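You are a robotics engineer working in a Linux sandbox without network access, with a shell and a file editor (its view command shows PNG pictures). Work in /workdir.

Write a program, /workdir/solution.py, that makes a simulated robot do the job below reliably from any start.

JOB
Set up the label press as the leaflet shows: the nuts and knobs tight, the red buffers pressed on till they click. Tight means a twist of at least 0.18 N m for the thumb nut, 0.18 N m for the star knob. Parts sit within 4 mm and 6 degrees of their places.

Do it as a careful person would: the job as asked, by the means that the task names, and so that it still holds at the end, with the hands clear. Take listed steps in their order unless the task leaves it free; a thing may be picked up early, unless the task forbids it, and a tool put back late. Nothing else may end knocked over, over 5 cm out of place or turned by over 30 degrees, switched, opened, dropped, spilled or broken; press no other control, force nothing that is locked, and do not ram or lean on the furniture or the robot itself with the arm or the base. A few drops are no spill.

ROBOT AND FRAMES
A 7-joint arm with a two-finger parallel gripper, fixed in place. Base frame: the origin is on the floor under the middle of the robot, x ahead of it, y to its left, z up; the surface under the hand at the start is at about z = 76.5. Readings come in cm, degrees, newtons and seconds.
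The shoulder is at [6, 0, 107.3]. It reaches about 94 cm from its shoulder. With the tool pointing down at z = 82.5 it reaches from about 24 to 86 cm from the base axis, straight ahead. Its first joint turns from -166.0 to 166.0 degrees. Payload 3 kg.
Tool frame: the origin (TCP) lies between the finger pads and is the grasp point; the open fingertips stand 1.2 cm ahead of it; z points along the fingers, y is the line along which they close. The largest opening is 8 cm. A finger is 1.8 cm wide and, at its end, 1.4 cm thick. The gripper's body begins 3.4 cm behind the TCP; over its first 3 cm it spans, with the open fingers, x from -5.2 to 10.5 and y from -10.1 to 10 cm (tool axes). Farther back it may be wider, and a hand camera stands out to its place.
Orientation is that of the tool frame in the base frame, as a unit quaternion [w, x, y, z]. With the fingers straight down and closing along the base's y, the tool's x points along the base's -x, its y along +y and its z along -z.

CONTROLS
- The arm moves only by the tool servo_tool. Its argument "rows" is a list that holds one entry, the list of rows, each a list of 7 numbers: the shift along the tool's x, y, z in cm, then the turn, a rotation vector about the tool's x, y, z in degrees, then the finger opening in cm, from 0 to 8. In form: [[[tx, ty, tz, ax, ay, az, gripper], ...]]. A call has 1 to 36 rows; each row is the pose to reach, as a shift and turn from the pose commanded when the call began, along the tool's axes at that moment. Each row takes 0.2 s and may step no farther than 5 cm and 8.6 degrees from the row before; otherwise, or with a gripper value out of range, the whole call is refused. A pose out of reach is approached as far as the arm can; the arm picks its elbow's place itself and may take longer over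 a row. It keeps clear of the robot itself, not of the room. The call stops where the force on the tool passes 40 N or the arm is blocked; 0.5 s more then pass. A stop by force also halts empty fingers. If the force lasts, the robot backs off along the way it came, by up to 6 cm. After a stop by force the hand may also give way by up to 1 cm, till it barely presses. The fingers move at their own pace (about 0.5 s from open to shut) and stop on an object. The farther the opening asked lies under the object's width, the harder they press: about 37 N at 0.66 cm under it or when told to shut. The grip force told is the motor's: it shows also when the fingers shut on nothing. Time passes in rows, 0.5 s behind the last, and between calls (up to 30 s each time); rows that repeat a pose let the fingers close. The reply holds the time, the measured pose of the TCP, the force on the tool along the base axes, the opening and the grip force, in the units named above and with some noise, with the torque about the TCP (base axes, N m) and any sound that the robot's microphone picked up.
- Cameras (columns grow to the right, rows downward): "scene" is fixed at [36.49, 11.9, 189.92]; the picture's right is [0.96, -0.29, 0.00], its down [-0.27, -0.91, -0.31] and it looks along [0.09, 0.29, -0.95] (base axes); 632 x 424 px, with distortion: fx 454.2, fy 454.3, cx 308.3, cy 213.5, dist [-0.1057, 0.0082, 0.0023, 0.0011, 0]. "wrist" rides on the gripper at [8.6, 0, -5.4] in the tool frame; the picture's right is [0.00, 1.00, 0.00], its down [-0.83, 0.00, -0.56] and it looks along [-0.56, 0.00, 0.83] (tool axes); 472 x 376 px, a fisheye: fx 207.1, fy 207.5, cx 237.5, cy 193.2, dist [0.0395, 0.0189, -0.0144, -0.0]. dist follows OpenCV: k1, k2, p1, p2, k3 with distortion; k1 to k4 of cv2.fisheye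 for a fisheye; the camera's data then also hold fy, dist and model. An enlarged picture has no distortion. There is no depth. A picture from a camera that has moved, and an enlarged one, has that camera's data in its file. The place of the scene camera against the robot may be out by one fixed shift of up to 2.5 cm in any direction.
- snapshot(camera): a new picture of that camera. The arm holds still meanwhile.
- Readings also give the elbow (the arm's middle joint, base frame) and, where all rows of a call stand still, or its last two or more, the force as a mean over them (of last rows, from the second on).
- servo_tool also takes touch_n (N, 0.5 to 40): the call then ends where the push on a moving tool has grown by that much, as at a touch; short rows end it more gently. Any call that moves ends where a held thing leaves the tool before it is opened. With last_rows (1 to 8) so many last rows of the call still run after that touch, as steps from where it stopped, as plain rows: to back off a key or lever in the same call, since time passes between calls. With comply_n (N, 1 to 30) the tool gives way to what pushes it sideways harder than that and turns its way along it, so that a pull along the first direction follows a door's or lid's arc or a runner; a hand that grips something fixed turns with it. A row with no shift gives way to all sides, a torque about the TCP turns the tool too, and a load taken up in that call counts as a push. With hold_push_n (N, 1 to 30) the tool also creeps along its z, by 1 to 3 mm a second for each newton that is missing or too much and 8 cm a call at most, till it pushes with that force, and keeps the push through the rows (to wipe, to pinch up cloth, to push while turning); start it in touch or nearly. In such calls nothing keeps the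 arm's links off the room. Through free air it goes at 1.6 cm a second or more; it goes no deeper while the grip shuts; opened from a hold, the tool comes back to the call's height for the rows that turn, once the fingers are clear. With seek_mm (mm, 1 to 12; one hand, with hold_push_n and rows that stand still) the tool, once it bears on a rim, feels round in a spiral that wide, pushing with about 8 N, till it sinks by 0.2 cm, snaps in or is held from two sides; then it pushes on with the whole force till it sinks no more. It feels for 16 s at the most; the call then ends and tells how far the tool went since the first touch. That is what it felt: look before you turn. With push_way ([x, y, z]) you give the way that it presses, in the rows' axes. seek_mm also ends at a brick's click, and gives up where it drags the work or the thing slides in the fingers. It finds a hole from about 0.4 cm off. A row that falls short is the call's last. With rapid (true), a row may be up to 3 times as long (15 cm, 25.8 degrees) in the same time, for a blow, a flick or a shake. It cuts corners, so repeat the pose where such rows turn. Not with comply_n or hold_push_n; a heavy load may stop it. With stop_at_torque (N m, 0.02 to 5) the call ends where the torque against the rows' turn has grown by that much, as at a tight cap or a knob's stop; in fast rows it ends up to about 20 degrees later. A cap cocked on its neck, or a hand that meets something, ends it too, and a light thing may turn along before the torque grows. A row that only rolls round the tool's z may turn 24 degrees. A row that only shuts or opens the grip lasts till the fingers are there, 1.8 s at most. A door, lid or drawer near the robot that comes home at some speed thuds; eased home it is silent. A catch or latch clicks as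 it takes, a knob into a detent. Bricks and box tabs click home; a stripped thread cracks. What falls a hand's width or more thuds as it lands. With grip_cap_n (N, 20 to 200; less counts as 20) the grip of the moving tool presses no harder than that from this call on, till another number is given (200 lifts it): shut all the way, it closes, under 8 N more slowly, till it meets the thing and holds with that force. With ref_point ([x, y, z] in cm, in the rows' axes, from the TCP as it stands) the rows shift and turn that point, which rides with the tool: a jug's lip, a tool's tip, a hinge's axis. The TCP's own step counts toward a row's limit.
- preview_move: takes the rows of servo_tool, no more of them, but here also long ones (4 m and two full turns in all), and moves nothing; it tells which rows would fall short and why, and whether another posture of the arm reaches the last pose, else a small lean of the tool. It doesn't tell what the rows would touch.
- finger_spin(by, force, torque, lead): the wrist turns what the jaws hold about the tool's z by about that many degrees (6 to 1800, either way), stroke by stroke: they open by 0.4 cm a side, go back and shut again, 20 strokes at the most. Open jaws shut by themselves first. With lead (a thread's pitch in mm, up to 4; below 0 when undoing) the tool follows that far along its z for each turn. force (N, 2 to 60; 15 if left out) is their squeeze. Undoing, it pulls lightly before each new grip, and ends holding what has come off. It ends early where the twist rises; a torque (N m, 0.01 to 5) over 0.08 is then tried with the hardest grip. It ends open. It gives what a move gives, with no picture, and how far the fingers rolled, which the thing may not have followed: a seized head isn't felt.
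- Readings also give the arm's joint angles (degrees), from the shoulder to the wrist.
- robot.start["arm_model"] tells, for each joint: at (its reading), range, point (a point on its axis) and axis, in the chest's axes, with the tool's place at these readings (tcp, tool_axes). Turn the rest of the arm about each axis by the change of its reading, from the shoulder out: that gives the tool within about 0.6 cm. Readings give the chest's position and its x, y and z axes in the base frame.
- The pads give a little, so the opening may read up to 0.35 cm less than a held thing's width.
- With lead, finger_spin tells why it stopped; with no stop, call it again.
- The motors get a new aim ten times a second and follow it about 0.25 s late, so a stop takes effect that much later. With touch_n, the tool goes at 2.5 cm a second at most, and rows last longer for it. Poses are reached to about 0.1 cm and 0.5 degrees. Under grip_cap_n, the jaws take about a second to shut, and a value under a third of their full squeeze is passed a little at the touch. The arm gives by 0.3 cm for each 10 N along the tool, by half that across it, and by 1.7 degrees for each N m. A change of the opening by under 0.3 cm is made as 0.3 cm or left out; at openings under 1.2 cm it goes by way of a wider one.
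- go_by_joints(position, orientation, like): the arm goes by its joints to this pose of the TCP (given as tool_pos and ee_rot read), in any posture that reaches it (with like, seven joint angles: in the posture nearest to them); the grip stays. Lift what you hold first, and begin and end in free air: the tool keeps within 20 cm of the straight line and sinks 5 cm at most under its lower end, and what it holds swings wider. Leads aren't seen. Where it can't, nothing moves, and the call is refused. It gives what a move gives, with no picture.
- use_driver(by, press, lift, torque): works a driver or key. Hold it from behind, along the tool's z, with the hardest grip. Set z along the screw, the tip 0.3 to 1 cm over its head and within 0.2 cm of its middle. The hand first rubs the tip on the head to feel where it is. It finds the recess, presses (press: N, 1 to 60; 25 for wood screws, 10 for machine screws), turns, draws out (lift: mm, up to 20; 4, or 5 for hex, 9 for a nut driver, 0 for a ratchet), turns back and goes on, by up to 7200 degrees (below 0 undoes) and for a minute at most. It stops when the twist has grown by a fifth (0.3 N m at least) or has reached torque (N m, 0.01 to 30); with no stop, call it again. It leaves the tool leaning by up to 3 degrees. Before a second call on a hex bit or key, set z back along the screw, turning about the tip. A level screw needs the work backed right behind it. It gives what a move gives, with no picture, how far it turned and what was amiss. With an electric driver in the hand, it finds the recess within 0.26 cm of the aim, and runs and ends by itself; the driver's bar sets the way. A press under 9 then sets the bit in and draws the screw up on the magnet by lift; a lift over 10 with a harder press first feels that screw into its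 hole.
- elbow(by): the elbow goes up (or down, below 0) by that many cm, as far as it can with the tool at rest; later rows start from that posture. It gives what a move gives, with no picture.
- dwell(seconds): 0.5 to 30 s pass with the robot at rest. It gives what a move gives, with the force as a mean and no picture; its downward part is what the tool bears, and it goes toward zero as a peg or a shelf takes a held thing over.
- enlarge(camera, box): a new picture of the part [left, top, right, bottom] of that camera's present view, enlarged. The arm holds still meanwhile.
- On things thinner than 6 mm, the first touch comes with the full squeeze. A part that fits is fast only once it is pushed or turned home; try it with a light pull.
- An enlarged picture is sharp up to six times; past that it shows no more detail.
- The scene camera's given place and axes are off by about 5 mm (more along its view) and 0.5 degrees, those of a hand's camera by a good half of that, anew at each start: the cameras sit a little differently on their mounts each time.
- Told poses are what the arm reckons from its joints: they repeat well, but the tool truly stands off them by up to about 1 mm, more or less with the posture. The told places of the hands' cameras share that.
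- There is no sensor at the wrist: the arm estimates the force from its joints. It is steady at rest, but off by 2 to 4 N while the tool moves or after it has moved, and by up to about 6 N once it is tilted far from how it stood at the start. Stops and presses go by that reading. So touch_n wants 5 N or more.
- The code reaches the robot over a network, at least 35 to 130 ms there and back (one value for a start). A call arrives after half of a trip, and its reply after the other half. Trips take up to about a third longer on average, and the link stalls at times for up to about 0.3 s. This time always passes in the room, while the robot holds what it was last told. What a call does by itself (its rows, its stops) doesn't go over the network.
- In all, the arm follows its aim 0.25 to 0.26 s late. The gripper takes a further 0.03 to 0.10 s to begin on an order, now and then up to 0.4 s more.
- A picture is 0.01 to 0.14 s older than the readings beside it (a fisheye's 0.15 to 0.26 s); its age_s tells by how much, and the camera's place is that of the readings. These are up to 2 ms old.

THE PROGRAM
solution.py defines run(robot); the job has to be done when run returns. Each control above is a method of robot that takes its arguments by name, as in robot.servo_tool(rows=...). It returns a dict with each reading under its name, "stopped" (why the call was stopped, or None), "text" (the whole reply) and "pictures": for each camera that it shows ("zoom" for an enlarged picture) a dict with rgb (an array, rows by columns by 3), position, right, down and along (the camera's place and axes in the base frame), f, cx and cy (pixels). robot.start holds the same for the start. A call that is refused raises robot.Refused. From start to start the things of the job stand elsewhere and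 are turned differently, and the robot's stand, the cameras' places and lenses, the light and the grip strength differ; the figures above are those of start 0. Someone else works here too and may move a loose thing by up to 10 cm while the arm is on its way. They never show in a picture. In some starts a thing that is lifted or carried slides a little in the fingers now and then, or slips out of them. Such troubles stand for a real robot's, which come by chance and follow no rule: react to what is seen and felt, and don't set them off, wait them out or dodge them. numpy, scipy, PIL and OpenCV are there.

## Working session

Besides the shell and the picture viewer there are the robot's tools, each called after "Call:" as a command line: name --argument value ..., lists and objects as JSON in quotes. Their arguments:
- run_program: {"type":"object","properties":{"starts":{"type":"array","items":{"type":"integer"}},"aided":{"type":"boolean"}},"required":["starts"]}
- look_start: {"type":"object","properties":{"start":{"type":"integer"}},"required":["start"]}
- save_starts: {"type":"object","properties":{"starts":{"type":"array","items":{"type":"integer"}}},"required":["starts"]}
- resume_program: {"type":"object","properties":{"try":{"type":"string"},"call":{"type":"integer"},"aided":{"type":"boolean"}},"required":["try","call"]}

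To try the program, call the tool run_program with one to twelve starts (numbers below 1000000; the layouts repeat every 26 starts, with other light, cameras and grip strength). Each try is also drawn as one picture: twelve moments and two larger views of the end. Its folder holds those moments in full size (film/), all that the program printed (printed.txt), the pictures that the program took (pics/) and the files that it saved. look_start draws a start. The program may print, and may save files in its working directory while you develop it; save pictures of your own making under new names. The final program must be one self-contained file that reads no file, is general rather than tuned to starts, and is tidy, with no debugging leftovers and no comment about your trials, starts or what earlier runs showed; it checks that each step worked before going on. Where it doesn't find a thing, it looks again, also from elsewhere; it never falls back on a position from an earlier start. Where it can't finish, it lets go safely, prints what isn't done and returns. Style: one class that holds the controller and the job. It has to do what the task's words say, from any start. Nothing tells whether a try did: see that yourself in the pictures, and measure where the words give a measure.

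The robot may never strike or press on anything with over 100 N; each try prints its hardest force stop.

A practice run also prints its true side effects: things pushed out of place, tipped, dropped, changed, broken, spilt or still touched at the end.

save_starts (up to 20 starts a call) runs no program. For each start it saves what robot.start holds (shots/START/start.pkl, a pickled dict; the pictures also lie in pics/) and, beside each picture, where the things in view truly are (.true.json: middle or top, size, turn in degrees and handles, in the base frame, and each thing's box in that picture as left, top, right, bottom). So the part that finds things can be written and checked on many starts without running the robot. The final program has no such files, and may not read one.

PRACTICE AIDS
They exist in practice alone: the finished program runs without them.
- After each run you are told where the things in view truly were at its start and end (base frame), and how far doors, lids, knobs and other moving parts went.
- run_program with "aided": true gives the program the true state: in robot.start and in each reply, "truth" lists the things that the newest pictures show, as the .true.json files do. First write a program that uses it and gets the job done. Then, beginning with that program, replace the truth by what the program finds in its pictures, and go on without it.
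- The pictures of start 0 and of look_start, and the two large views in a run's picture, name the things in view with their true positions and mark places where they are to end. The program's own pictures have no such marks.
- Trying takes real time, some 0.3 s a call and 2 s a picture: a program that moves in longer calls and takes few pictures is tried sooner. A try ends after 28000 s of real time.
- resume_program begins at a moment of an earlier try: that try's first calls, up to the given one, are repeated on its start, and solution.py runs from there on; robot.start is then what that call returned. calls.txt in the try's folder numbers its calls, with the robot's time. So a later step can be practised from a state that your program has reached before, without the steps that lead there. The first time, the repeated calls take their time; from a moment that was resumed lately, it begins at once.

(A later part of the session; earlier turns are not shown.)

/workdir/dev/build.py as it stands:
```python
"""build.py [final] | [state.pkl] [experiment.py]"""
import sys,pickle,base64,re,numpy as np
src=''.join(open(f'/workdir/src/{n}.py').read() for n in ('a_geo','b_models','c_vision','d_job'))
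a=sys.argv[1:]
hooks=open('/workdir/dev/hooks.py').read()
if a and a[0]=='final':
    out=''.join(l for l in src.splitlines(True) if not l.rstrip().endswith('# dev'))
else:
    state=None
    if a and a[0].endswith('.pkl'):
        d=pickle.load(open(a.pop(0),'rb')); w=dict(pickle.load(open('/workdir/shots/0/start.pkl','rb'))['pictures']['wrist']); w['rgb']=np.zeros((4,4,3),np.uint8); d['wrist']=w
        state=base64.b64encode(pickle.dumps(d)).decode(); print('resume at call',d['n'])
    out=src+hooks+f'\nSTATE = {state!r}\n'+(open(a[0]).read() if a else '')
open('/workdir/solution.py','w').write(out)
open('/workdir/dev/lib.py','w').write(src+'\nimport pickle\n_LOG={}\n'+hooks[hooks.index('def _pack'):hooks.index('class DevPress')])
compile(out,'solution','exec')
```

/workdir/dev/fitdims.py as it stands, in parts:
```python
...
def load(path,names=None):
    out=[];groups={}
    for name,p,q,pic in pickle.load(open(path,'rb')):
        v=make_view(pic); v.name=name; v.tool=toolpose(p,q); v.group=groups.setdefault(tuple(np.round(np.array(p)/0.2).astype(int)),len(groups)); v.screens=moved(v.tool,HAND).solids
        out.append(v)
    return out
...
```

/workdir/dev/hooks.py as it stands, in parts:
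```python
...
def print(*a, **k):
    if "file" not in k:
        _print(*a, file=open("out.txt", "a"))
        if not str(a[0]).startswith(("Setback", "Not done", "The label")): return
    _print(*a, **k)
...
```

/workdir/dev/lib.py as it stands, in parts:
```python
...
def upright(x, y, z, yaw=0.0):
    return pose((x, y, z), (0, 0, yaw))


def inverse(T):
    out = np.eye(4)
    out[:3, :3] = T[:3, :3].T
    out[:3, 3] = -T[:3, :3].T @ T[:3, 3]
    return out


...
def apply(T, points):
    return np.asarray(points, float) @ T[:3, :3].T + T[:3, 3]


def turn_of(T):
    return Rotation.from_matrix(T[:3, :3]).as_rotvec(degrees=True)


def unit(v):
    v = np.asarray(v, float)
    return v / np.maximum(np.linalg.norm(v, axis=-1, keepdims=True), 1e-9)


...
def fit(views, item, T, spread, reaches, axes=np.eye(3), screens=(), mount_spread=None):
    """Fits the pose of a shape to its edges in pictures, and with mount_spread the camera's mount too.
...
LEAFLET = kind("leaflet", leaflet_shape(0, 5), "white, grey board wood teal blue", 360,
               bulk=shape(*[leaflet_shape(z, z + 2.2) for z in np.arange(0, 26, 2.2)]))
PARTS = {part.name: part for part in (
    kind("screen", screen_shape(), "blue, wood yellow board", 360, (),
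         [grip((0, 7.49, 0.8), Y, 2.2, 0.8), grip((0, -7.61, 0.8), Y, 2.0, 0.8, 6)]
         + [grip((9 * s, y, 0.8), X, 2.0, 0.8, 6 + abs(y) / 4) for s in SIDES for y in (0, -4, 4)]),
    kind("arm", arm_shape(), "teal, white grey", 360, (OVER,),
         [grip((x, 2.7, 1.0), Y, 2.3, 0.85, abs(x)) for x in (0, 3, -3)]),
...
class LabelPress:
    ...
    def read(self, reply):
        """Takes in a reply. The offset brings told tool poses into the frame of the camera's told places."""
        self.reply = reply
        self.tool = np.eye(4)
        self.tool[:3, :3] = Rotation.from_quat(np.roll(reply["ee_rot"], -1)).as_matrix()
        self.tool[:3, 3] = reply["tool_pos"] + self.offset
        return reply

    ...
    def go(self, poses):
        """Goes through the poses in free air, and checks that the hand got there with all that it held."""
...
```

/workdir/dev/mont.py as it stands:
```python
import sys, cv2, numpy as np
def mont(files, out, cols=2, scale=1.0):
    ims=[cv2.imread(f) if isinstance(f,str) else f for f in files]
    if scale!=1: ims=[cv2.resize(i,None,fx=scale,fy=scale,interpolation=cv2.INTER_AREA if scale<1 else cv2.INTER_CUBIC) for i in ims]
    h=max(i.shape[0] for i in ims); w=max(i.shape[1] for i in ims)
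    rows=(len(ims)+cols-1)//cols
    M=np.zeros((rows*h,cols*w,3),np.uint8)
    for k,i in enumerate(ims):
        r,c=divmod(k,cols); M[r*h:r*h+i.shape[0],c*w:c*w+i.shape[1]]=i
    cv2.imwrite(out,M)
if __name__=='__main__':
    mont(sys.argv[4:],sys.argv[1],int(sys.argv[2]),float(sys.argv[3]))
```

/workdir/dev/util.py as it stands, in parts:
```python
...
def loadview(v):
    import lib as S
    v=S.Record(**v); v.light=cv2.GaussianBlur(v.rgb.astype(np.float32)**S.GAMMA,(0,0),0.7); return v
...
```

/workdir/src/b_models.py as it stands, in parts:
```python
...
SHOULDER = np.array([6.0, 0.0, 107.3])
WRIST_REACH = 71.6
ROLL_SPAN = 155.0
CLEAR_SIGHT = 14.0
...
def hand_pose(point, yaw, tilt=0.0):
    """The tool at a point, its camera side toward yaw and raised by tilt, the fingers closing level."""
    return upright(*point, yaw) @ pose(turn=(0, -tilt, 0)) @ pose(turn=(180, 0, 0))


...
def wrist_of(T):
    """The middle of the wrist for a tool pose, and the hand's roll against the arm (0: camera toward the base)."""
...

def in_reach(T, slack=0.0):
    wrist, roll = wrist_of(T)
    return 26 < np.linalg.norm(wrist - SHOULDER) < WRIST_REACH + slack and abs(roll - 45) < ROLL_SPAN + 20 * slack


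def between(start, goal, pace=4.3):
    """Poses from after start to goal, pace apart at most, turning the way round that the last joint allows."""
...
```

```bash
cd /workdir; python3 - <<'EOF'
import re,glob,ast
for d in sorted(glob.glob('runs/017_start*')):
    print(d[-2:],end=': ')
    for l in open(d+'/out.txt'):
        if l.startswith('TIGHTEN'): print('\n    T'+l.split()[1],end=' ')
        if l.startswith('   spin'):
            m=re.search(r"rolled: (\d+)",l); print(m.group(1)+('s' if 'twist' in l else ''),end=' ')
        if 'firm' in l:
            ls=re.findall(r'\[[^\]]*\]',l); w=ast.literal_eval(ls[0]); t=ast.literal_eval(ls[1])
            print('NOT' if 'not' in l else 'firm',len(w),'w',w[-4:],'min',min(w),'t0',t[0],t[-3:],l.split()[-1] if 'not' not in l else '',end=' | ')
    print()
EOF
grep -l "crack" runs/017_start*/log.txt; grep -ho "heard: [a-z ]*" runs/017_start*/log.txt | sort | uniq -c
```

```text
26: 
    T5 880 880 firm 15 w [2.36, 2.36, 2.39, 2.47] min 2.36 t0 0.07 [0.37, 0.21, 0.18] 27.5 | 
    T6 880 880 firm 26 w [2.36, 2.36, 2.43, 2.5] min 2.36 t0 0.18 [0.34, 0.48, 0.39] 27.6 | 
    T14 880 880 firm 23 w [2.83, 2.83, 2.83, 2.83] min 2.83 t0 -0.06 [0.45, 0.59, 0.87] 28.6 | 
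    T15 880 880 firm 22 w [2.84, 2.84, 2.86, 2.95] min 2.84 t0 -0.11 [0.41, 0.53, 0.37] 28.4 | 
28: 
    T5 880 880 firm 22 w [2.34, 2.34, 2.38, 2.48] min 2.34 t0 -0.02 [0.46, 0.46, 0.37] 36.2 | 
    T6 880 880 firm 22 w [2.34, 2.34, 2.34, 2.44] min 2.34 t0 0.01 [0.21, 0.46, 0.4] 35.9 | 
29: 
    T5 880 880 firm 22 w [2.32, 2.32, 2.32, 2.34] min 2.32 t0 -0.05 [0.39, 0.53, 0.71] 45.2 | 
    T6 880 880 firm 27 w [2.32, 2.32, 2.34, 2.42] min 2.32 t0 0.02 [0.52, 0.59, 0.44] 45.0 | 
    T14 880 880 firm 23 w [3.01, 3.01, 3.01, 3.01] min 3.0 t0 -0.04 [0.44, 0.6, 0.61] 45.0 | 
    T15 880 880 firm 30 w [2.81, 2.81, 2.81, 2.81] min 2.81 t0 -0.03 [0.47, 0.68, 0.93] 44.7 | 
30: 
    T5 880 880 firm 25 w [2.33, 2.33, 2.33, 2.44] min 2.33 t0 0.04 [0.44, 0.48, 0.48] 38.7 | 
    T6 880 880 firm 25 w [2.33, 2.33, 2.33, 2.44] min 2.33 t0 0.16 [0.34, 0.42, 0.49] 38.8 | 
    T14 880 880 firm 26 w [2.86, 2.81, 2.81, 2.81] min 2.81 t0 -0.02 [0.41, 0.58, 0.63] 39.3 | 
    T15 880 880 firm 26 w [2.81, 2.81, 2.81, 2.81] min 2.81 t0 -0.02 [0.43, 0.58, 0.73] 38.9 | 
32: 
    T5 880 880 firm 25 w [2.32, 2.32, 2.32, 2.42] min 2.32 t0 -0.16 [0.37, 0.48, 0.34] 40.6 | 
    T6 880 880 firm 25 w [2.34, 2.34, 2.39, 2.46] min 2.34 t0 -0.14 [0.16, 0.26, 0.26] 40.0 | 
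    T14 880 880 firm 30 w [2.81, 2.81, 2.86, 2.94] min 2.81 t0 -0.08 [0.52, 0.44, 0.43] 40.2 | 
    T15 880 880 firm 25 w [2.81, 2.81, 2.81, 2.81] min 2.81 t0 -0.18 [0.35, 0.53, 0.53] 39.8 | 
34: 
    T5 880 880 firm 25 w [2.34, 2.34, 2.38, 2.44] min 2.34 t0 0.06 [0.26, 0.35, 0.28] 27.3 | 
    T6 880 880 firm 22 w [2.34, 2.34, 2.34, 2.44] min 2.34 t0 -0.01 [0.35, 0.3, 0.33] 26.8 | 
    T14 880 880 firm 24 w [2.81, 2.84, 2.9, 3.0] min 2.81 t0 -0.06 [0.53, 0.38, 0.32] 27.1 | 
    T15 880 880 firm 26 w [2.81, 2.81, 2.84, 2.87] min 2.81 t0 0.02 [0.48, 0.67, 0.62] 26.8 | 
36: 
    T5 880 880 firm 24 w [2.36, 2.36, 2.38, 2.46] min 2.36 t0 -0.03 [0.05, 0.27, 0.25] 27.3 | 
    T6 880 880 firm 26 w [2.36, 2.36, 2.44, 2.5] min 2.36 t0 -0.08 [0.09, -0.02, 0.1] 26.5 | 
37: 
    T5 880 880 firm 24 w [2.36, 2.36, 2.38, 2.46] min 2.36 t0 0.14 [0.16, 0.17, 0.45] 28.3 | 
    T6 880 880 firm 24 w [2.36, 2.36, 2.44, 2.5] min 2.36 t0 -0.15 [0.14, 0.25, 0.31] 27.5 | 
    T14 880 880 firm 24 w [2.82, 2.82, 2.88, 2.98] min 2.82 t0 -0.01 [0.46, 0.59, 0.52] 28.4 | 
    T15 880 880 firm 25 w [2.82, 2.82, 2.88, 2.96] min 2.82 t0 -0.16 [0.5, 0.52, 0.36] 27.9 | 
38: 
    T5 880 880 firm 24 w [2.34, 2.34, 2.34, 2.44] min 2.34 t0 -0.04 [0.26, 0.55, 0.43] 39.3 | 
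    T6 880 880 firm 22 w [2.32, 2.32, 2.32, 2.42] min 2.32 t0 -0.11 [0.41, 0.36, 0.29] 38.6 | 
    T14 880 880 NOT 32 w [3.01, 3.01, 3.01, 3.01] min 3.01 t0 -0.06 [-0.07, 0.02, 0.05]  | 56s firm 7 w [2.81, 2.81, 2.81, 2.81] min 2.81 t0 0.06 [0.48, 0.57, 0.71] 38.8 | 
    T15 880 880 firm 28 w [2.81, 2.81, 2.81, 2.81] min 2.81 t0 -0.02 [0.34, 0.56, 0.56] 38.9 | 
39: 
    T5 880 880 firm 23 w [2.31, 2.34, 2.34, 2.38] min 2.31 t0 -0.04 [0.45, 0.56, 0.59] 40.8 | 
    T6 880 880 NOT 32 w [2.48, 2.48, 2.48, 2.48] min 2.48 t0 -0.05 [0.08, 0.14, 0.16]  | 136s firm 4 w [2.34, 2.34, 2.38, 2.48] min 2.34 t0 0.45 [0.5, 0.4, 0.35] 41.0 | 
    T14 880 880 firm 27 w [2.81, 2.81, 2.81, 2.81] min 2.81 t0 0.15 [0.48, 0.68, 0.66] 41.1 | 
    T15 880 880 firm 28 w [2.81, 2.81, 2.81, 2.84] min 2.81 t0 0.14 [0.59, 0.82, 0.83] 41.2 | 
40: 
    T5 880 880 firm 13 w [2.32, 2.36, 2.36, 2.44] min 2.32 t0 0.03 [0.18, 0.43, 0.12] 33.5 | 
    T6 880 880 firm 26 w [2.32, 2.32, 2.36, 2.44] min 2.32 t0 0.11 [0.36, 0.4, 0.31] 33.0 | 
    T14 880 880 firm 29 w [2.8, 2.8, 2.88, 2.96] min 2.8 t0 0.09 [0.59, 0.55, 0.38] 32.8 | 
    T15 880 880 firm 26 w [2.8, 2.8, 2.8, 2.8] min 2.8 t0 -0.06 [0.46, 0.67, 0.69] 32.9 | 
41: 
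    T5 880 880 firm 24 w [2.35, 2.35, 2.35, 2.45] min 2.35 t0 -0.17 [0.14, 0.25, 0.11] 34.0 | 
    T6 880 880 firm 26 w [2.35, 2.35, 2.38, 2.45] min 2.35 t0 -0.17 [0.63, 0.48, 0.22] 34.6 | 
    T14 880 880 firm 29 w [2.82, 2.82, 2.82, 2.92] min 2.82 t0 -0.24 [0.47, 0.46, 0.39] 33.2 | 
    T15 880 880 firm 27 w [2.82, 2.82, 2.82, 2.82] min 2.82 t0 -0.31 [0.45, 0.57, 0.61] 33.6 | 
     24 heard: snap 
```

```bash
cd /workdir; tail -22 runs/017_start36/log.txt | cut -c1-520; ls runs/017_start36 | tail -22; ls runs/017_start28 | grep -i "f3[67]"
```

```text
348 servo_tool {'rows': 16} -> time: 833.4 | tool_pos: [22.69, 45.31, 81.15] | ee_rot: [0.001, -0.609, 0.793, 0.003] | force: [-0.4, 0.6, 0.1] | torque: [0.14, 0.08, 0.09] | width: 0.0 | grip_force: 21.4 | joint angles: [43.7, 20.5, 23.0, 139.7, -20.2, 22.4, 9.2] | joints allow a turn about the tool's z of: [160.0, -250.0] | stopped in row 16: the held thing left the tool; the commanded pose is now the measured one
349 servo_tool {'rows': 3} -> time: 834.8 | tool_pos: [22.7, 45.29, 81.15] | ee_rot: [0.0, -0.609, 0.793, 0.004] | force: [-0.6, 0.3, 0.2] | mean force: [-0.69, 0.25, 0.29] | torque: [0.16, 0.05, 0.11] | width: 2.0 | grip_force: 0.0 | joint angles: [43.7, 20.5, 23.0, 139.7, -20.2, 22.4, 9.1] | joints allow a turn about the tool's z of: [160.0, -250.0]
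350 servo_tool {'rows': 5} -> time: 836.3 | tool_pos: [22.72, 45.3, 86.51] | ee_rot: [0.0, -0.609, 0.793, 0.004] | force: [-2.7, 0.9, -0.7] | torque: [0.04, -0.05, -0.09] | width: 2.0 | grip_force: 0.0 | joint angles: [39.3, 11.9, 29.1, 140.9, -11.3, 28.9, 2.7] | joints allow a turn about the tool's z of: [120.0, -240.0]
351 servo_tool {'rows': 9} -> time: 838.7 | tool_pos: [24.49, 52.21, 99.11] | ee_rot: [-0.095, -0.604, 0.788, -0.074] | force: [-1.0, 1.2, 0.8] | mean force: [-1.08, 1.32, 0.84] | torque: [0.05, 0.07, 0.03] | width: 2.0 | grip_force: 0.0 | joint angles: [41.9, 15.6, 31.0, 110.6, -9.1, 70.2, 2.2] | joints allow a turn about the tool's z of: [120.0, -240.0]
352 enlarge {'camera': 'wrist', 'box': [111, 0, 361, 250]} -> 1.18 times; it has an f, cx and cy of its own
353 servo_tool {'rows': 7} -> time: 841.8 | tool_pos: [24.07, 50.63, 93.37] | ee_rot: [-0.099, -0.605, 0.787, -0.074] | force: [0.2, 0.5, -0.6] | mean force: [0.02, 0.51, -0.76] | torque: [0.01, 0.26, 0.0] | width: 2.0 | grip_force: 0.0 | joint angles: [41.8, 17.9, 30.3, 116.8, -10.7, 62.3, 3.1] | joints allow a turn about the tool's z of: [120.0, -240.0]
354 enlarge {'camera': 'wrist', 'box': [111, 0, 361, 250]} -> 1.18 times; it has an f, cx and cy of its own
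355 servo_tool {'rows': 14} -> time: 847.0 | tool_pos: [22.72, 42.33, 80.94] | ee_rot: [-0.111, 0.768, -0.616, -0.135] | force: [-1.0, 3.6, 0.3] | torque: [-0.27, -0.02, -0.05] | width: 2.9 | grip_force: 0.1 | joint angles: [24.8, 22.5, 36.0, 153.8, -8.0, -6.9, -37.4] | joints allow a turn about the tool's z of: [220.0, -230.0]
356 enlarge {'camera': 'wrist', 'box': [196, 178, 276, 258]} -> 5.66 times; it has an f, cx and cy of its own
357 servo_tool {'rows': 8, 'touch_n': 10} -> time: 849.4 | tool_pos: [22.68, 42.27, 78.18] | ee_rot: [-0.107, 0.77, -0.614, -0.137] | force: [-2.6, 0.6, 1.0] | mean force: [-2.72, 0.62, 1.06] | torque: [-0.05, -0.08, -0.05] | width: 2.9 | grip_force: 0.1 | joint angles: [30.5, 27.3, 29.9, 152.0, -7.8, -10.0, -39.1] | joints allow a turn about the tool's z of: [240.0, -230.0]
358 servo_tool {'rows': 3} -> time: 850.7 | tool_pos: [22.69, 42.27, 78.19] | ee_rot: [-0.107, 0.77, -0.614, -0.137] | force: [-2.6, 0.8, 1.5] | mean force: [-2.64, 0.56, 1.27] | torque: [-0.05, -0.1, -0.05] | width: 1.36 | grip_force: 27.0 | joint angles: [30.5, 27.3, 30.0, 152.0, -7.8, -10.0, -39.1] | joints allow a turn about the tool's z of: [240.0, -230.0]
359 servo_tool {'rows': 4} -> time: 852.1 | tool_pos: [22.72, 42.28, 80.17] | ee_rot: [-0.107, 0.77, -0.614, -0.137] | force: [1.1, -0.2, -1.0] | torque: [0.14, 0.17, 0.05] | width: 1.36 | grip_force: 27.1 | joint angles: [25.6, 24.0, 34.8, 153.2, -8.7, -7.2, -37.9] | joints allow a turn about the tool's z of: [230.0, -230.0]
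360 servo_tool {'rows': 35} -> time: 859.8 | tool_pos: [10.26, 54.3, 85.49] | ee_rot: [-0.406, 0.438, 0.769, 0.228] | force: [-1.2, -0.6, -0.7] | torque: [0.07, 0.15, -0.07] | width: 1.38 | grip_force: 26.3 | joint angles: [32.9, 28.1, 47.8, 132.7, 119.2, 22.7, 15.0] | joints allow a turn about the tool's z of: [170.0, -230.0]
361 servo_tool {'rows': 10} -> time: 861.3 | tool_pos: [8.46, 55.83, 85.7] | ee_rot: [-0.413, 0.547, 0.634, 0.359] | force: [-0.8, -0.8, -1.7] | torque: [0.07, 0.15, -0.11] | width: 1.38 | grip_force: 27.4 | joint angles: [50.1, 23.5, 32.6, 137.2, 163.6, 41.0, -6.4] | out of reach, approached as far as the arm can: row 5 (row 5: joint 5 at its end (1 is at the shoulder); short by 0.4 cm and 4.0 degrees) | joints allow a turn about the tool's z of: [120.0, -220.0]
362 servo_tool {'rows': 9} -> time: 862.6 | tool_pos: [8.43, 55.91, 85.69] | ee_rot: [-0.411, 0.549, 0.632, 0.36] | force: [-2.4, -0.1, -0.8] | torque: [-0.05, 0.09, -0.16] | width: 1.38 | grip_force: 26.7 | joint angles: [61.5, 21.2, 22.2, 137.4, 163.8, 42.3, -1.7] | out of reach, approached as far as the arm can: row 3 (row 3: joint 5 at its end (1 is at the shoulder); short by 1.6 cm and 4.0 degrees) | joints allow a turn about the tool's z of: [120.0, -220.0]
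363 servo_tool {'rows': 9} -> time: 864.2 | tool_pos: [8.41, 56.33, 85.72] | ee_rot: [-0.412, 0.548, 0.631, 0.362] | force: [-3.1, 0.7, -1.4] | torque: [0.16, 0.11, -0.34] | width: 1.38 | grip_force: 26.5 | joint angles: [77.5, 20.1, 7.2, 137.1, 163.6, 43.7, 3.9] | out of reach, approached as far as the arm can: row 3 (row 3: joint 5 at its end (1 is at the shoulder); short by 2.8 cm and 3.0 degrees) | joints allow a turn about the tool's z of: [110.0, -230.0]
364 servo_tool {'rows': 35} -> time: 869.3 | tool_pos: [7.7, 60.97, 85.59] | ee_rot: [-0.511, -0.337, 0.759, -0.224] | force: [-0.8, -0.2, -1.4] | torque: [-0.03, 0.16, 0.18] | width: 1.38 | grip_force: 27.2 | joint angles: [73.9, 82.5, 9.5, 25.1, 28.3, 130.5, 39.4] | out of reach, approached as far as the arm can: row 21 (row 21: the arm is stretched; short by 0.5 cm and 9.0 degrees) | joints allow a turn about the tool's z of: [80.0, -260.0]
366 servo_tool {'rows': 35} -> time: 871.8 | tool_pos: [7.65, 58.27, 85.62] | ee_rot: [-0.483, -0.418, 0.716, -0.281] | force: [-2.1, -0.9, -0.8] | torque: [-0.09, -0.04, 0.2] | width: 1.38 | grip_force: 26.8 | joint angles: [74.7, 82.1, 17.6, 25.8, 11.9, 135.6, 31.0] | out of reach, approached as far as the arm can: row 6 (row 6: the arm is stretched; short by 0.5 cm and 9.0 degrees) | joints allow a turn about the tool's z of: [90.0, -250.0]
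368 servo_tool {'rows': 35} -> time: 873.4 | tool_pos: [7.61, 58.15, 85.53] | ee_rot: [-0.483, -0.42, 0.714, -0.283] | force: [-3.0, -0.9, 0.7] | torque: [0.16, -0.18, 0.16] | width: 1.38 | grip_force: 27.6 | joint angles: [74.9, 82.7, 18.0, 24.8, 11.2, 136.3, 30.9] | out of reach, approached as far as the arm can: row 3 (row 3: the arm is stretched; short by 0.2 cm and 7.0 degrees) | joints allow a turn about the tool's z of: [90.0, -250.0]
370 servo_tool {'rows': 35} -> time: 874.8 | tool_pos: [7.66, 58.1, 85.55] | ee_rot: [-0.481, -0.424, 0.712, -0.285] | force: [-2.8, 0.2, 0.4] | torque: [0.13, -0.13, 0.25] | width: 1.38 | grip_force: 27.0 | joint angles: [75.1, 82.6, 17.9, 24.8, 10.9, 136.4, 30.4] | out of reach, approached as far as the arm can: row 3 (row 3: the arm is stretched; short by 0.1 cm and 7.0 degrees) | joints allow a turn about the tool's z of: [90.0, -250.0]
372 servo_tool {'rows': 35} -> time: 876.1 | tool_pos: [7.66, 58.1, 85.58] | ee_rot: [-0.48, -0.427, 0.711, -0.286] | force: [-3.2, -0.1, -0.8] | torque: [0.09, -0.06, 0.28] | width: 1.38 | grip_force: 26.8 | joint angles: [75.0, 82.1, 17.9, 25.7, 10.4, 136.0, 29.9] | out of reach, approached as far as the arm can: row 3 (row 3: the arm is stretched; short by 0.1 cm and 7.0 degrees) | joints allow a turn about the tool's z of: [90.0, -250.0]
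374 servo_tool {'rows': 35} -> time: 877.5 | tool_pos: [7.55, 57.95, 85.56] | ee_rot: [-0.477, -0.433, 0.708, -0.289] | force: [-2.8, -0.4, -1.8] | torque: [0.02, -0.04, 0.29] | width: 1.38 | grip_force: 27.1 | joint angles: [75.4, 82.3, 17.9, 25.3, 9.7, 136.5, 29.1] | out of reach, approached as far as the arm can: row 3 (row 3: the arm is stretched; short by 0.2 cm and 6.0 degrees) | joints allow a turn about the tool's z of: [90.0, -250.0]
state_109_step4.pkl
state_126_step5.pkl
state_146_tighten5.pkl
state_190_step6.pkl
state_210_tighten6.pkl
state_256_step7.pkl
state_269_step7.pkl
state_287_step8.pkl
state_305_step9.pkl
state_323_step10.pkl
state_340_step11.pkl
state_348_recover.pkl
state_352_step11.pkl
state_361_recover.pkl
state_362_recover.pkl
state_363_recover.pkl
state_365_recover.pkl
state_367_recover.pkl
state_369_recover.pkl
state_371_recover.pkl
state_373_recover.pkl
state_375_end.pkl
f361_check_hold_peg.jpg
f361_check_hold_peg.pkl
f369_sits_peg.jpg
f373_remeasure_arm.jpg
f373_remeasure_arm.pkl
f375_scan.jpg
f375_scan.pkl
f377_pick_screen.jpg
f377_pick_screen.pkl
```

```bash
cd /workdir; for s in 37 39 38 40 32; do echo == $s; cut -c1-200 runs/017_start$s/out.txt | grep -B4 -A7 "^Setback"; done; grep -h "^leaflet" runs/017_start*/out.txt; grep -h "^board" runs/017_start*/out.txt
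```

```text
== 37
board [41.83 41.58 76.36] support 0.79
leaflet [-0.7 21.9] support 0.41
leaflet [ 0.5 22. ] support 0.49
leaflet [ 0.5 22.1] support 0.48
Setback: the leaflet was not found
board [41.83 41.58 76.39] support 0.77
leaflet [ 0.6 21.6] support 1.00
   miss [1.2 2.2 0.4] [ 0. -0. -0.] [163.8, -58.2, -90.7, 105.2, -72.5, 76.3, -110.4] None
Setback: the arm did not get where it was sent
   straightened [-4.4, -19.1, -2.8, 145.0, -1.1, 53.8, -6.7] None
board [41.83 41.59 76.34] support 0.79
leaflet [-0.7 22.1] support 0.44
leaflet [ 0.6 21.6] support 1.00
[('screen', 0.92), ('arm', 0.93), ('clamp', 0.81), ('strap', 0.82), ('peg', 0.93), ('nut', 0.84), ('buffer', 0.82), ('stand', 0.92), ('platen', 0.93), ('block', 0.85), ('strap', 0.84), ('peg', 0.88), 
STEP 0 block t 183.1 call 112 cpu 34
  pick block support 0.95 [ 0.02  0.08 -0.05] tilt 0 roll 27 w 6.2 cost 0.0
== 39
   firm [2.34, 2.34, 2.38, 2.48] [0.45, 0.5, 0.4, 0.35] [-0.2, 0.2, 0.6] 41.0
   placed support 0.87 [ 0.16  0.11 -0.01] [-0.6  0.5 -0. ]
STEP 7 platen t 725.0 call 284 cpu 50
  pick platen support 0.15 [-0.17  0.17 -3.79] tilt 0 roll 111 w 5.6 cost 2.3
Setback: the platen is not where it was
STEP 7 platen t 736.7 call 291 cpu 52
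   dragged [-2.6 -1.5  0. ] [2.4, 1.5, 5.4]
STEP 7 platen t 755.9 call 299 cpu 57
  pick platen support 1.00 [-0.01  0.02  0.02] tilt 0 roll 116 w 5.6 cost 1.0
   width 5.54 grip 40.9 F [0.5, 0.0, -0.4] at [-0.02  0.    1.26]
   in hand 0.97 [ 0.04  0.05 -0.03 -0.29 -0.51  0.  ] | free 0.98 [ 0.05  0.05 -0.05] [-0.3 -0.4  0. ] 
   over: entry 0.98 off [ 0.02 -0.08]
--
STEP 11 peg t 878.6 call 369 cpu 72
  pick peg support 0.93 [ 0.1   0.08 -0.  ] tilt 0 roll 24 w 1.5 cost 0.0
   width 1.42 grip 40.5 F [1.5, 0.2, 0.5] at [-0.04  0.    0.02]
   stopped: stopped in row 4: the held thing left the tool; the commanded pose is now the measured one 897.5
Setback: the peg slipped out of the fingers
STEP 11 peg t 902.4 call 381 cpu 77
  pick peg support 0.93 [0.06 0.04 0.  ] tilt 0 roll 24 w 1.5 cost 0.0
   width 1.42 grip 41.0 F [0.5, -0.5, -0.1] at [ 0.01 -0.   -0.04]
   in hand 0.91 [-0.12  0.04 -0.02 -0.09 -0.13 -0.  ] | free 0.91 [-0.08  0.05 -0.07] [-0.3 -1.2 -0. ] 
   over: entry 1.35 off [-0.01 -0.01]
   lowered: gap -0.06 off [0.11 0.04] [-0.1  0.2  0.3] F [0.4, 1.2, 2.3] 
   placed support 0.89 [-0.03 -0.02  0.04] [ 0.2 -0.3  0.3]
== 38
STEP 4 strap t 220.2 call 106 cpu 35
  pick strap support 1.00 [-0.07  0.02  0.03] tilt 0 roll 146 w 2.2 cost 2.2
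   width 2.11 grip 39.1 F [1.8, 1.4, 0.5] at [ 0.09 -0.    0.91]
   stopped: stopped in row 6: the held thing left the tool; the commanded pose is now the measured one 236.1
Setback: the strap slipped out of the fingers
STEP 4 strap t 241.2 call 118 cpu 38
  pick strap support 0.97 [-0.04 -0.06 -0.15] tilt 0 roll 150 w 6.2 cost 0.8
   width 6.15 grip 39.1 F [-0.8, 1.9, 1.2] at [-0.02  0.    0.91]
   in hand 0.97 [-0.03  0.01 -0.04  0.03 -0.33  0.02] | free 0.97 [ 0.03  0.01 -0.08] [-0.  -0.1 -0.1] 
   over: entry 1.60 off [-0.   -0.05]
   lowered: gap 0.06 off [ 0.   -0.03] [-0.   0.2 -0.2] F [-1.9, 1.2, 2.0] 
   placed support 0.95 [-0.05 -0.01  0.11] [ 0.1 -0.   0. ]
== 40
   seek: gap 0.03 off [0.13 0.04] F [-0.6, 0.7, 1.1] []
   placed support 0.93 [0.11 0.05 0.03] [ 0.1 -0.1  0.1]
STEP 1 block t 92.3 call 51 cpu 20
  pick block support 0.02 [-0.03  0.03  0.12] tilt 10 roll 76 w 2.2 cost 2.8
Setback: the block is not where it was
STEP 1 block t 106.7 call 58 cpu 22
  pick block support 0.97 [-0.07  0.01  0.12] tilt 20 roll -1 w 6.2 cost 5.6
   width 6.16 grip 32.2 F [-0.6, 1.0, 2.3] at [0.56 0.   1.67]
   in hand 0.82 [-0.12  0.02 -0.02  0.06 -0.32  0.03] | free 0.89 [-0.06  0.03 -0.08] [-0.   0.8  0. ] SLID
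   over: entry 4.60 off [ 0.07 -0.01]
   lowered: gap 4.74 off [-0.11 -0.03] [-0.   0.2  0. ] F [-0.2, 1.8, 1.1] 
   stopped: stopped in row 3: it sank and bears again, or is held from two sides; the commanded pose is now the measured one 137.7
== 32
   lowered: gap 0.17 off [-0.03  0.06] [-0.2  0.1  0.1] F [-1.3, -0.3, 1.6] 
   straightened [5.1, -40.5, -1.6, 150.3, -1.2, 70.0, 4.6] None
STEP 1 block t 132.7 call 65 cpu 23
  pick block support 0.04 [ 0.08 -0.18  0.05] tilt 0 roll 15 w 6.2 cost 0.5
Setback: the block is not where it was
STEP 1 block t 149.1 call 72 cpu 28
  pick block support 0.91 [-0.01  0.06 -0.05] tilt 0 roll 9 w 6.2 cost 1.5
   width 6.19 grip 39.4 F [1.5, -1.4, 1.7] at [ 0.05 -0.    0.03]
   in hand 0.88 [-0.02  0.05 -0.02  0.15 -0.66 -0.08] | free 0.90 [ 0.02  0.05 -0.04] [ 0.1  0.5 -0.2] 
   over: entry 4.60 off [ 0.04 -0.03]
   lowered: gap 4.63 off [-0.02 -0.04] [-0.8 -0.1 -0.4] F [-0.5, -0.9, 2.1] 
   stopped: stopped in row 3: it sank and bears again, or is held from two sides; the commanded pose is now the measured one 182.1
leaflet [-1.5 27. ] support 1.00
leaflet [ 0.5 26.1] support 0.45
leaflet [ 0.5 26. ] support 0.69
leaflet [ 1.2 25.8] support 1.00
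leaflet [-1.8 26.5] support 0.46
leaflet [-0.5 26.1] support 1.00
leaflet [ 9.8 29.5] support 0.85
leaflet [-0.6 27.7] support 0.25
leaflet [ 0.2 27.3] support 0.58
leaflet [-2.2 26.6] support 1.00
leaflet [-0.7 21.9] support 0.41
leaflet [ 0.5 22. ] support 0.49
leaflet [ 0.5 22.1] support 0.48
leaflet [ 0.6 21.6] support 1.00
leaflet [-0.7 22.1] support 0.44
leaflet [ 0.6 21.6] support 1.00
leaflet [-1.9 23.1] support 0.64
leaflet [-1.7 27.6] support 0.22
leaflet [-0.9 27.2] support 0.68
leaflet [ 3.5 28.3] support 1.00
leaflet [-0.6 25. ] support 0.50
board [38.09 45.24 76.38] support 0.76
board [41.69 34.73 76.48] support 0.76
board [34.52 41.76 76.42] support 0.77
board [38.33 38.11 76.49] support 0.74
board [41.78 34.46 76.4 ] support 0.78
board [45.13 31.16 76.4 ] support 0.81
board [34.75 41.81 76.49] support 0.81
board [41.83 41.58 76.36] support 0.79
board [41.83 41.58 76.39] support 0.77
board [41.83 41.59 76.34] support 0.79
board [45.17 38.11 76.42] support 0.76
board [34.48 41.66 76.42] support 0.78
board [41.82 34.73 76.37] support 0.80
board [38.12 38.18 76.5 ] support 0.75
```

```bash
cd /workdir; ls runs/017_start37/*leaflet*.jpg runs/017_start34/*leaflet*.jpg runs/017_start39/*leaflet*.jpg; python3 dev/mont.py /tmp/m.png 3 1.0 $(ls runs/017_start37/*leaflet*.jpg | head -4) $(ls runs/017_start34/*leaflet*.jpg); grep -n "^3[0-9][0-9] " runs/016_start9/log.txt | awk -F'|' '{for(i=1;i<=NF;i++) if($i ~ /joint angles/) print substr($1,1,30), $2, $i}' | awk 'NR>10 && NR<45' | head -40
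```

```text
runs/017_start34/f021_find_leaflet_x.jpg
runs/017_start34/f024_find_leaflet_x.jpg
runs/017_start37/f026_find_leaflet_x.jpg
runs/017_start37/f029_find_leaflet_x.jpg
runs/017_start37/f031_find_leaflet_x.jpg
runs/017_start37/f056_find_leaflet_x.jpg
runs/017_start37/f096_find_leaflet_x.jpg
runs/017_start37/f099_find_leaflet_x.jpg
runs/017_start39/f021_find_leaflet_x.jpg
runs/017_start39/f024_find_leaflet_x.jpg
312:312 servo_tool {'rows': 3}  tool_pos: [11.98, 60.92, 76.05]   joint angles: [40.9, 58.0, 45.0, 98.9, -29.5, 53.2, -113.6] 
313:313 servo_tool {'rows': 4}  tool_pos: [11.99, 60.94, 78.07]   joint angles: [39.9, 56.0, 46.4, 99.7, -28.5, 54.6, -113.5] 
314:314 servo_tool {'rows': 28  tool_pos: [6.13, 62.69, 85.47]   joint angles: [35.6, 43.3, 52.3, 124.6, -163.6, 39.0, -44.6] 
315:315 servo_tool {'rows': 11  tool_pos: [5.99, 62.3, 80.22]   joint angles: [48.0, 51.4, 47.6, 126.1, -149.5, 73.5, -39.3] 
317:317 servo_tool {'rows': 8}  tool_pos: [6.07, 62.37, 80.5]   joint angles: [47.8, 51.3, 47.9, 126.0, -148.9, 73.9, -40.0] 
318:318 servo_tool {'rows': 12  tool_pos: [5.92, 62.36, 78.94]   joint angles: [49.0, 53.2, 46.6, 124.9, -149.6, 73.9, -39.4] 
319:319 servo_tool {'rows': 3}  tool_pos: [5.92, 62.37, 78.94]   joint angles: [49.0, 53.2, 46.6, 124.9, -149.6, 73.9, -39.4] 
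320:320 servo_tool {'rows': 6}  tool_pos: [6.0, 62.24, 83.32]   joint angles: [46.2, 46.8, 50.2, 127.7, -145.5, 71.0, -40.6] 
321:321 servo_tool {'rows': 5}  tool_pos: [5.99, 62.26, 104.29]   joint angles: [23.3, 15.6, 74.2, 130.1, -120.8, 47.8, -51.1] 
322:322 go_by_joints {'positio  tool_pos: [14.86, 52.66, 104.21]   joint angles: [61.5, -0.7, 19.0, 123.8, 0.0, 56.7, 80.5]
323:323 servo_tool {'rows': 9}  tool_pos: [13.34, 62.99, 93.29]   joint angles: [61.9, 26.4, 20.4, 105.2, 6.2, 52.5, 76.5] 
325:325 servo_tool {'rows': 27  tool_pos: [6.23, 63.05, 82.88]   joint angles: [55.2, 41.1, 36.9, 107.2, -34.9, 43.5, -38.4] 
327:327 servo_tool {'rows': 13  tool_pos: [6.18, 63.02, 77.8]   joint angles: [58.1, 46.6, 33.1, 105.5, -38.5, 39.5, -36.3] 
328:328 servo_tool {'rows': 3}  tool_pos: [6.19, 63.02, 77.8]   joint angles: [58.1, 46.6, 33.0, 105.5, -38.4, 39.5, -35.9] 
329:329 servo_tool {'rows': 4}  tool_pos: [6.22, 63.02, 79.78]   joint angles: [57.0, 44.3, 34.4, 106.4, -37.0, 40.9, -36.7] 
330:330 servo_tool {'rows': 12  tool_pos: [22.79, 45.22, 81.08]   joint angles: [31.7, 23.2, 33.6, 138.8, -32.7, 24.7, -41.2] 
332:332 servo_tool {'rows': 3}  tool_pos: [22.79, 45.11, 80.58]   joint angles: [32.2, 23.9, 33.0, 138.5, -33.3, 24.9, -40.8] 
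333:333 servo_tool {'rows': 3}  tool_pos: [22.74, 45.08, 80.3]   joint angles: [32.3, 24.3, 32.6, 138.7, -33.8, 23.9, -40.6] 
334:334 servo_tool {'rows': 2}  tool_pos: [22.77, 45.08, 80.0]   joint angles: [32.8, 24.8, 32.0, 138.5, -34.2, 23.7, -39.8] 
335:335 servo_tool {'rows': 12  tool_pos: [22.73, 45.18, 78.38]   joint angles: [34.9, 27.4, 29.5, 137.3, -36.9, 22.8, -38.2] 
336:336 servo_tool {'rows': 3}  tool_pos: [22.83, 45.07, 78.38]   joint angles: [34.7, 27.3, 29.5, 137.4, -36.9, 22.7, -38.3] 
337:337 servo_tool {'rows': 7}  tool_pos: [22.72, 45.04, 83.92]   joint angles: [27.3, 18.6, 39.1, 140.0, -26.2, 27.9, -46.0] 
338:338 servo_tool {'rows': 3}  tool_pos: [22.72, 45.04, 83.91]   joint angles: [27.3, 18.6, 39.1, 140.0, -26.2, 27.9, -46.0] 
340:340 servo_tool {'rows': 9}  tool_pos: [34.53, 51.5, 92.27]   joint angles: [32.2, 24.1, 34.4, 112.8, -32.2, 56.9, -49.5] 
342:342 servo_tool {'rows': 18  tool_pos: [34.39, 41.49, 92.13]   joint angles: [3.0, 4.3, 51.1, 145.4, -17.8, 18.7, -154.4] 
344:344 servo_tool {'rows': 13  tool_pos: [14.89, 66.25, 105.91]   joint angles: [38.3, 24.7, 53.0, 100.8, -35.1, 57.6, -119.8] 
346:346 servo_tool {'rows': 19  tool_pos: [25.15, 76.63, 78.99]   joint angles: [63.3, 73.0, 27.1, 47.2, -28.9, 65.0, -51.9] 
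348:348 servo_tool {'rows': 8,  tool_pos: [25.21, 76.73, 75.92]   joint angles: [64.2, 76.8, 26.4, 44.4, -29.1, 63.0, -52.3] 
349:349 servo_tool {'rows': 3}  tool_pos: [25.21, 76.73, 75.92]   joint angles: [64.2, 76.8, 26.4, 44.5, -29.1, 63.0, -52.3] 
350:350 servo_tool {'rows': 4}  tool_pos: [25.22, 76.73, 77.92]   joint angles: [63.6, 74.4, 26.9, 46.2, -28.6, 64.1, -52.2] 
351:351 servo_tool {'rows': 14  tool_pos: [37.74, 44.75, 84.26]   joint angles: [20.1, 25.9, 33.2, 126.9, -26.2, 33.1, -62.1] 
353:353 servo_tool {'rows': 4}  tool_pos: [37.94, 44.86, 83.62]   joint angles: [20.8, 27.0, 32.4, 126.2, -27.2, 33.2, -61.5] 
354:354 servo_tool {'rows': 2}  tool_pos: [37.91, 44.76, 83.36]   joint angles: [21.1, 27.3, 32.1, 126.1, -27.6, 33.3, -61.6] 
355:355 servo_tool {'rows': 2}  tool_pos: [37.96, 44.87, 83.07]   joint angles: [21.1, 27.8, 32.0, 125.9, -27.6, 32.9, -61.3] 
```

View /tmp/m.png

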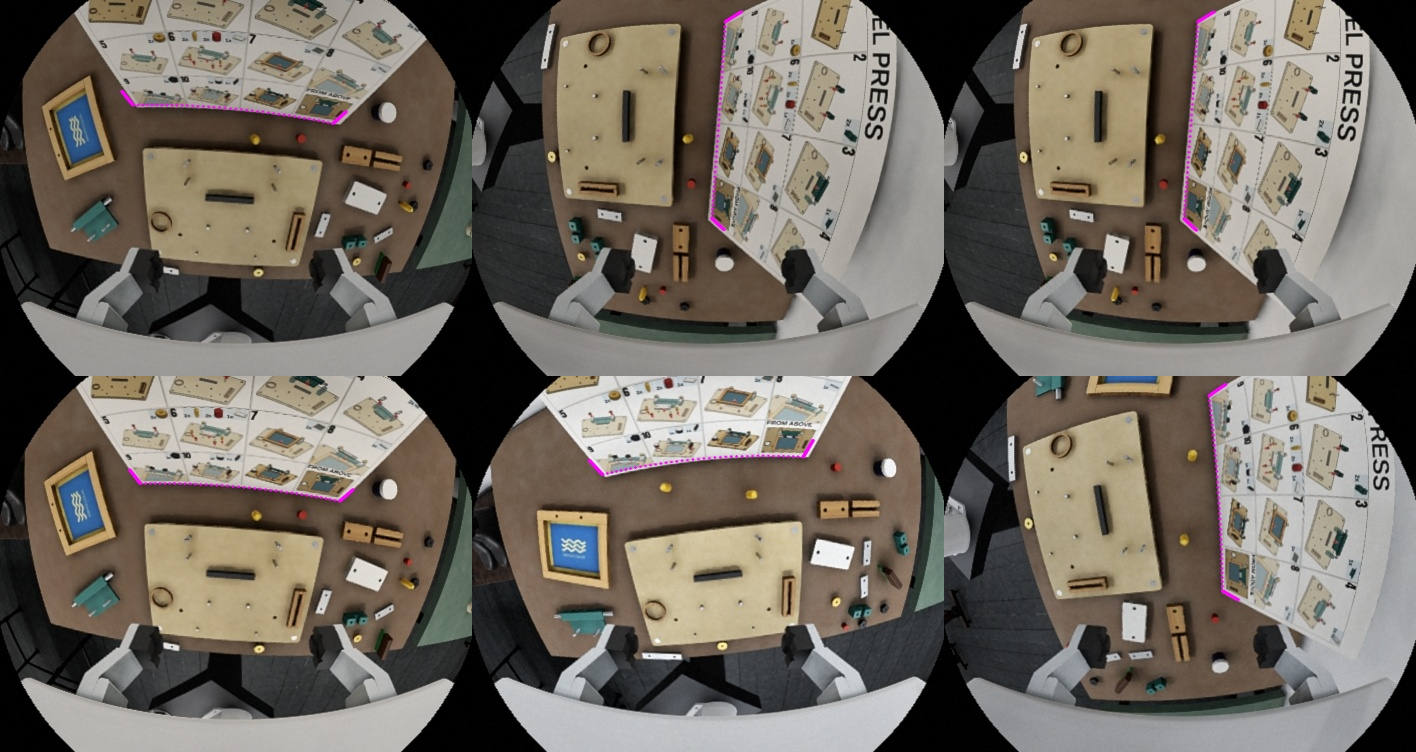

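```bash
cd /workdir; export OMP_NUM_THREADS=1 OPENBLAS_NUM_THREADS=1; cat > dev/t7.py <<'EOF'
import sys,pickle,glob,itertools
sys.path.insert(0,'dev'); from util import *; import lib as S
for f in sorted(glob.glob('runs/01[67]_start*/f*find_leaflet_x.pkl')):
    d=pickle.load(open(f,'rb')); v=loadview(d['views'][0]); T=d['T']
    r=[S.fit([v],S.LEAFLET.shape,T@S.upright(x,y,0),(2,2,0,0,0,4),(0.9,0.6,0.4,0.2)) for x,y in itertools.product((0,-1.2,1.2),(0,-1))]
    b=max(r,key=lambda q:q.support)
    print(f[5:20],'old %.2f'%d['out'].support,'new %.2f'%b.support,(S.inverse(T)@b.T)[:2,3].round(1))
EOF
python3 dev/t7.py
cat > dev/t8.py <<'EOF'
import sys,pickle,glob,itertools
sys.path.insert(0,'dev'); from util import *; import lib as S
for f in sorted(glob.glob('runs/017_start*/f*pick_screen.pkl'))[:14]:
    d=pickle.load(open(f,'rb')); v=loadview(d['views'][0]); T=d['out'].T
    r=[S.fit([v],S.PARTS['screen'].shape,T@S.upright(0,0,0,y),*d['a'],**d['k']).support for y in (0,180)]
    import os
    scans=[g for g in sorted(glob.glob(os.path.dirname(f)+'/f*_scan.pkl')) if g<f]
    s=pickle.load(open(scans[-1],'rb')); v=loadview(s['view'])
    q=[S.fit([v],S.PARTS['screen'].shape,T@S.upright(0,0,0,y),(0.5,0.5,0,0,0,8),(0.4,0.25,0.15,0.1)).support for y in (0,180)]
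    print(f[5:22],np.round(r,2),'scan',np.round(q,2))
EOF
python3 dev/t8.py; python3 dev/mont.py /tmp/m.png 2 1.0 runs/017_start28/f375_scan.jpg runs/017_start28/f377_pick_screen.jpg
```

```text
016_start0/f024 old 1.00 new 1.00 [ 0.9 -0. ]
016_start12/f02 old 0.56 new 1.00 [ 1.5 -0.2]
016_start15/f02 old 1.00 new 1.00 [ 1.  -0.1]
016_start3/f021 old 0.59 new 1.00 [ 0.6 -0.2]
016_start6/f021 old 0.85 new 0.96 [ 0.9 -0.1]
016_start9/f021 old 0.59 new 1.00 [ 0.8 -0. ]
017_start26/f02 old 1.00 new 1.00 [ 0.7 -0.2]
017_start28/f02 old 0.45 new 1.00 [ 1.1 -0.1]
017_start28/f02 old 0.69 new 1.00 [1.2 0.1]
017_start29/f02 old 1.00 new 1.00 [0.6 0. ]
017_start30/f02 old 0.46 new 1.00 [ 1.1 -0.1]
017_start30/f02 old 1.00 new 1.00 [ 0.5 -0.1]
017_start32/f02 old 0.85 new 0.99 [ 0.9 -0.1]
017_start34/f02 old 0.25 new 1.00 [ 1.  -0.1]
017_start34/f02 old 0.58 new 1.00 [ 1.4 -0.2]
017_start36/f02 old 1.00 new 1.00 [ 0.5 -0. ]
017_start37/f02 old 0.41 new 1.00 [ 1.1 -0.1]
017_start37/f02 old 0.49 new 1.00 [ 1.1 -0.2]
017_start37/f03 old 0.48 new 1.00 [ 1.  -0.2]
017_start37/f05 old 1.00 new 1.00 [ 0.6 -0.1]
017_start37/f09 old 0.44 new 1.00 [ 0.9 -0.1]
017_start37/f09 old 1.00 new 1.00 [0.8 0. ]
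017_start38/f02 old 0.64 new 1.00 [1.6 0. ]
017_start39/f02 old 0.22 new 1.00 [ 0.9 -0. ]
017_start39/f02 old 0.68 new 1.00 [ 0.9 -0.1]
017_start40/f02 old 1.00 new 0.94 [ 0.3 -0. ]
017_start41/f02 old 0.50 new 1.00 [ 1.1 -0.2]
017_start26/f356_ [0.95 0.69] scan [1.   0.72]
017_start28/f377_ [0.81 1.  ] scan [0.75 0.58]
017_start28/f420_ [0.78 0.98] scan [0.76 1.  ]
017_start28/f463_ [0.77 0.97] scan [0.76 1.  ]
017_start28/f506_ [0.79 0.92] scan [0.76 1.  ]
017_start28/f550_ [0.8 1. ] scan [0.76 1.  ]
017_start28/f595_ [0.78 0.78] scan [0.76 1.  ]
017_start28/f638_ [0.52 0.64] scan [0.76 1.  ]
017_start28/f681_ [0.78 0.98] scan [0.76 1.  ]
017_start28/f725_ [0.8 1. ] scan [0.76 1.  ]
017_start29/f395_ [0.97 0.71] scan [1.   0.76]
017_start30/f349_ [1.   0.67] scan [0.99 0.81]
017_start32/f395_ [0.92 0.63] scan [0.99 0.74]
017_start34/f349_ [0.96 0.64] scan [1.   0.63]
```

View /tmp/m.png

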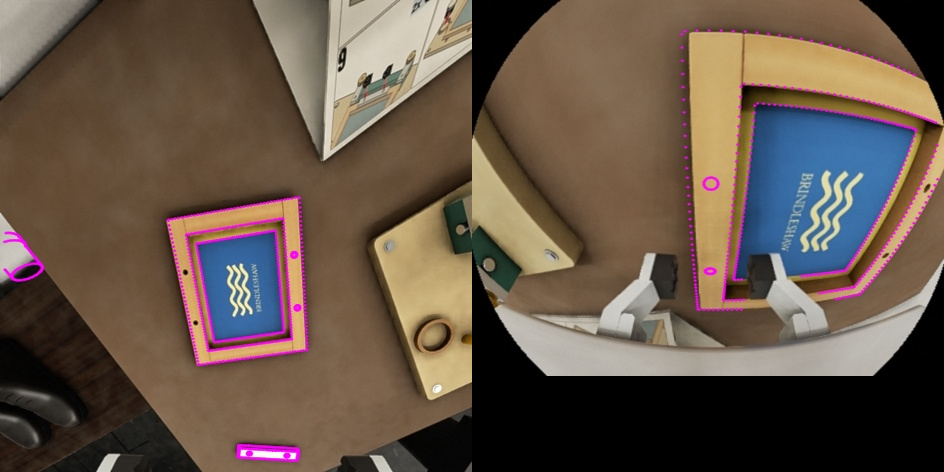

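```bash
cd /workdir; python3 - <<'EOF'
p='src/b_models.py'; s=open(p).read()
s=s.replace('''def in_reach(T, slack=0.0):
    wrist, roll = wrist_of(T)
    return 26 < np.linalg.norm(wrist - SHOULDER) < WRIST_REACH + slack and abs(roll - 45) < ROLL_SPAN + 20 * slack
''','''def overbend(T, wrist):
    """By how much the hand points farther up than the forearm; the wrist bends only a little that way."""
    way = wrist - SHOULDER
    length = np.clip(np.linalg.norm(way), 10, UPPER_ARM + FOREARM - 0.1)
    opening = np.arccos((FOREARM ** 2 + length ** 2 - UPPER_ARM ** 2) / (2 * FOREARM * length))
    droop = opening - np.arctan2(way[2], np.hypot(*way[:2])) + np.radians(12.1)
    return float(np.degrees(np.arcsin(T[:3, 2] @ (np.sin(droop) * unit(way * (1, 1, 0)) + np.cos(droop) * Z))))


def in_reach(T, slack=0.0):
    wrist, roll = wrist_of(T)
    return (26 < np.linalg.norm(wrist - SHOULDER) < WRIST_REACH + slack and abs(roll - 45) < ROLL_SPAN + 20 * slack
            and overbend(T, wrist) < 18 + 20 * slack)
''')
s=s.replace("WRIST_REACH = 71.6\n","UPPER_ARM, FOREARM = 32.7, 39.3\nWRIST_REACH = 71.6\n")
open(p,'w').write(s)
EOF
cat > dev/x5.py <<'EOF'
def experiment(job):
    def rows_of(poses):
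        n = -(-len(poses) // 36); steps = [inverse(job.tool) @ T for T in poses[::-n][::-1]]
        return [[[*map(float, s[:3, 3]), *map(float, turn_of(s)), 8.0] for s in steps]]
    first = True
    for r, az, roll, tilt in ((55, 75, 90, 68), (65, 15, 90, 68), (62, 80, 120, 68), (48, 0, 30, 68), (55, 80, -60, 68), (56, 85, 180, 68), (80, 10, 180, 55), (65, 10, 90, 80)):
        p = SHOULDER * (1, 1, 0) + apply(upright(0, 0, 0, az), (r, 0, 90))
        T = hand_pose(p, az + 180 + roll, tilt); L = hand_pose(p, az + 180 + roll, 0)
        poses = between(job.tool, L) + between(L, T)
        pv = job.robot.preview_move(rows=rows_of(poses))
        if first: print({k: v for k, v in pv.items() if k != "text"}); first = False
        print("CASE", r, az, roll, tilt, "reach", in_reach(T), "overbend %.0f" % overbend(T, wrist_of(T)[0]), "roll %.0f" % wrist_of(T)[1], "|", pv["text"][:420].replace("\n", " | "))
        if in_reach(T):
            try:
                job.go(poses); print("    J", job.reply["joint angles"], job.reply["elbow"])
                job.go(between(job.tool, L)); print("    back", job.reply["joint angles"])
            except RuntimeError as e: print("    failed", job.reply["joint angles"]); job.read(job.robot.go_by_joints(**job.home))
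EOF
python3 dev/build.py dev/x5.py
```

```text
(no output)
```

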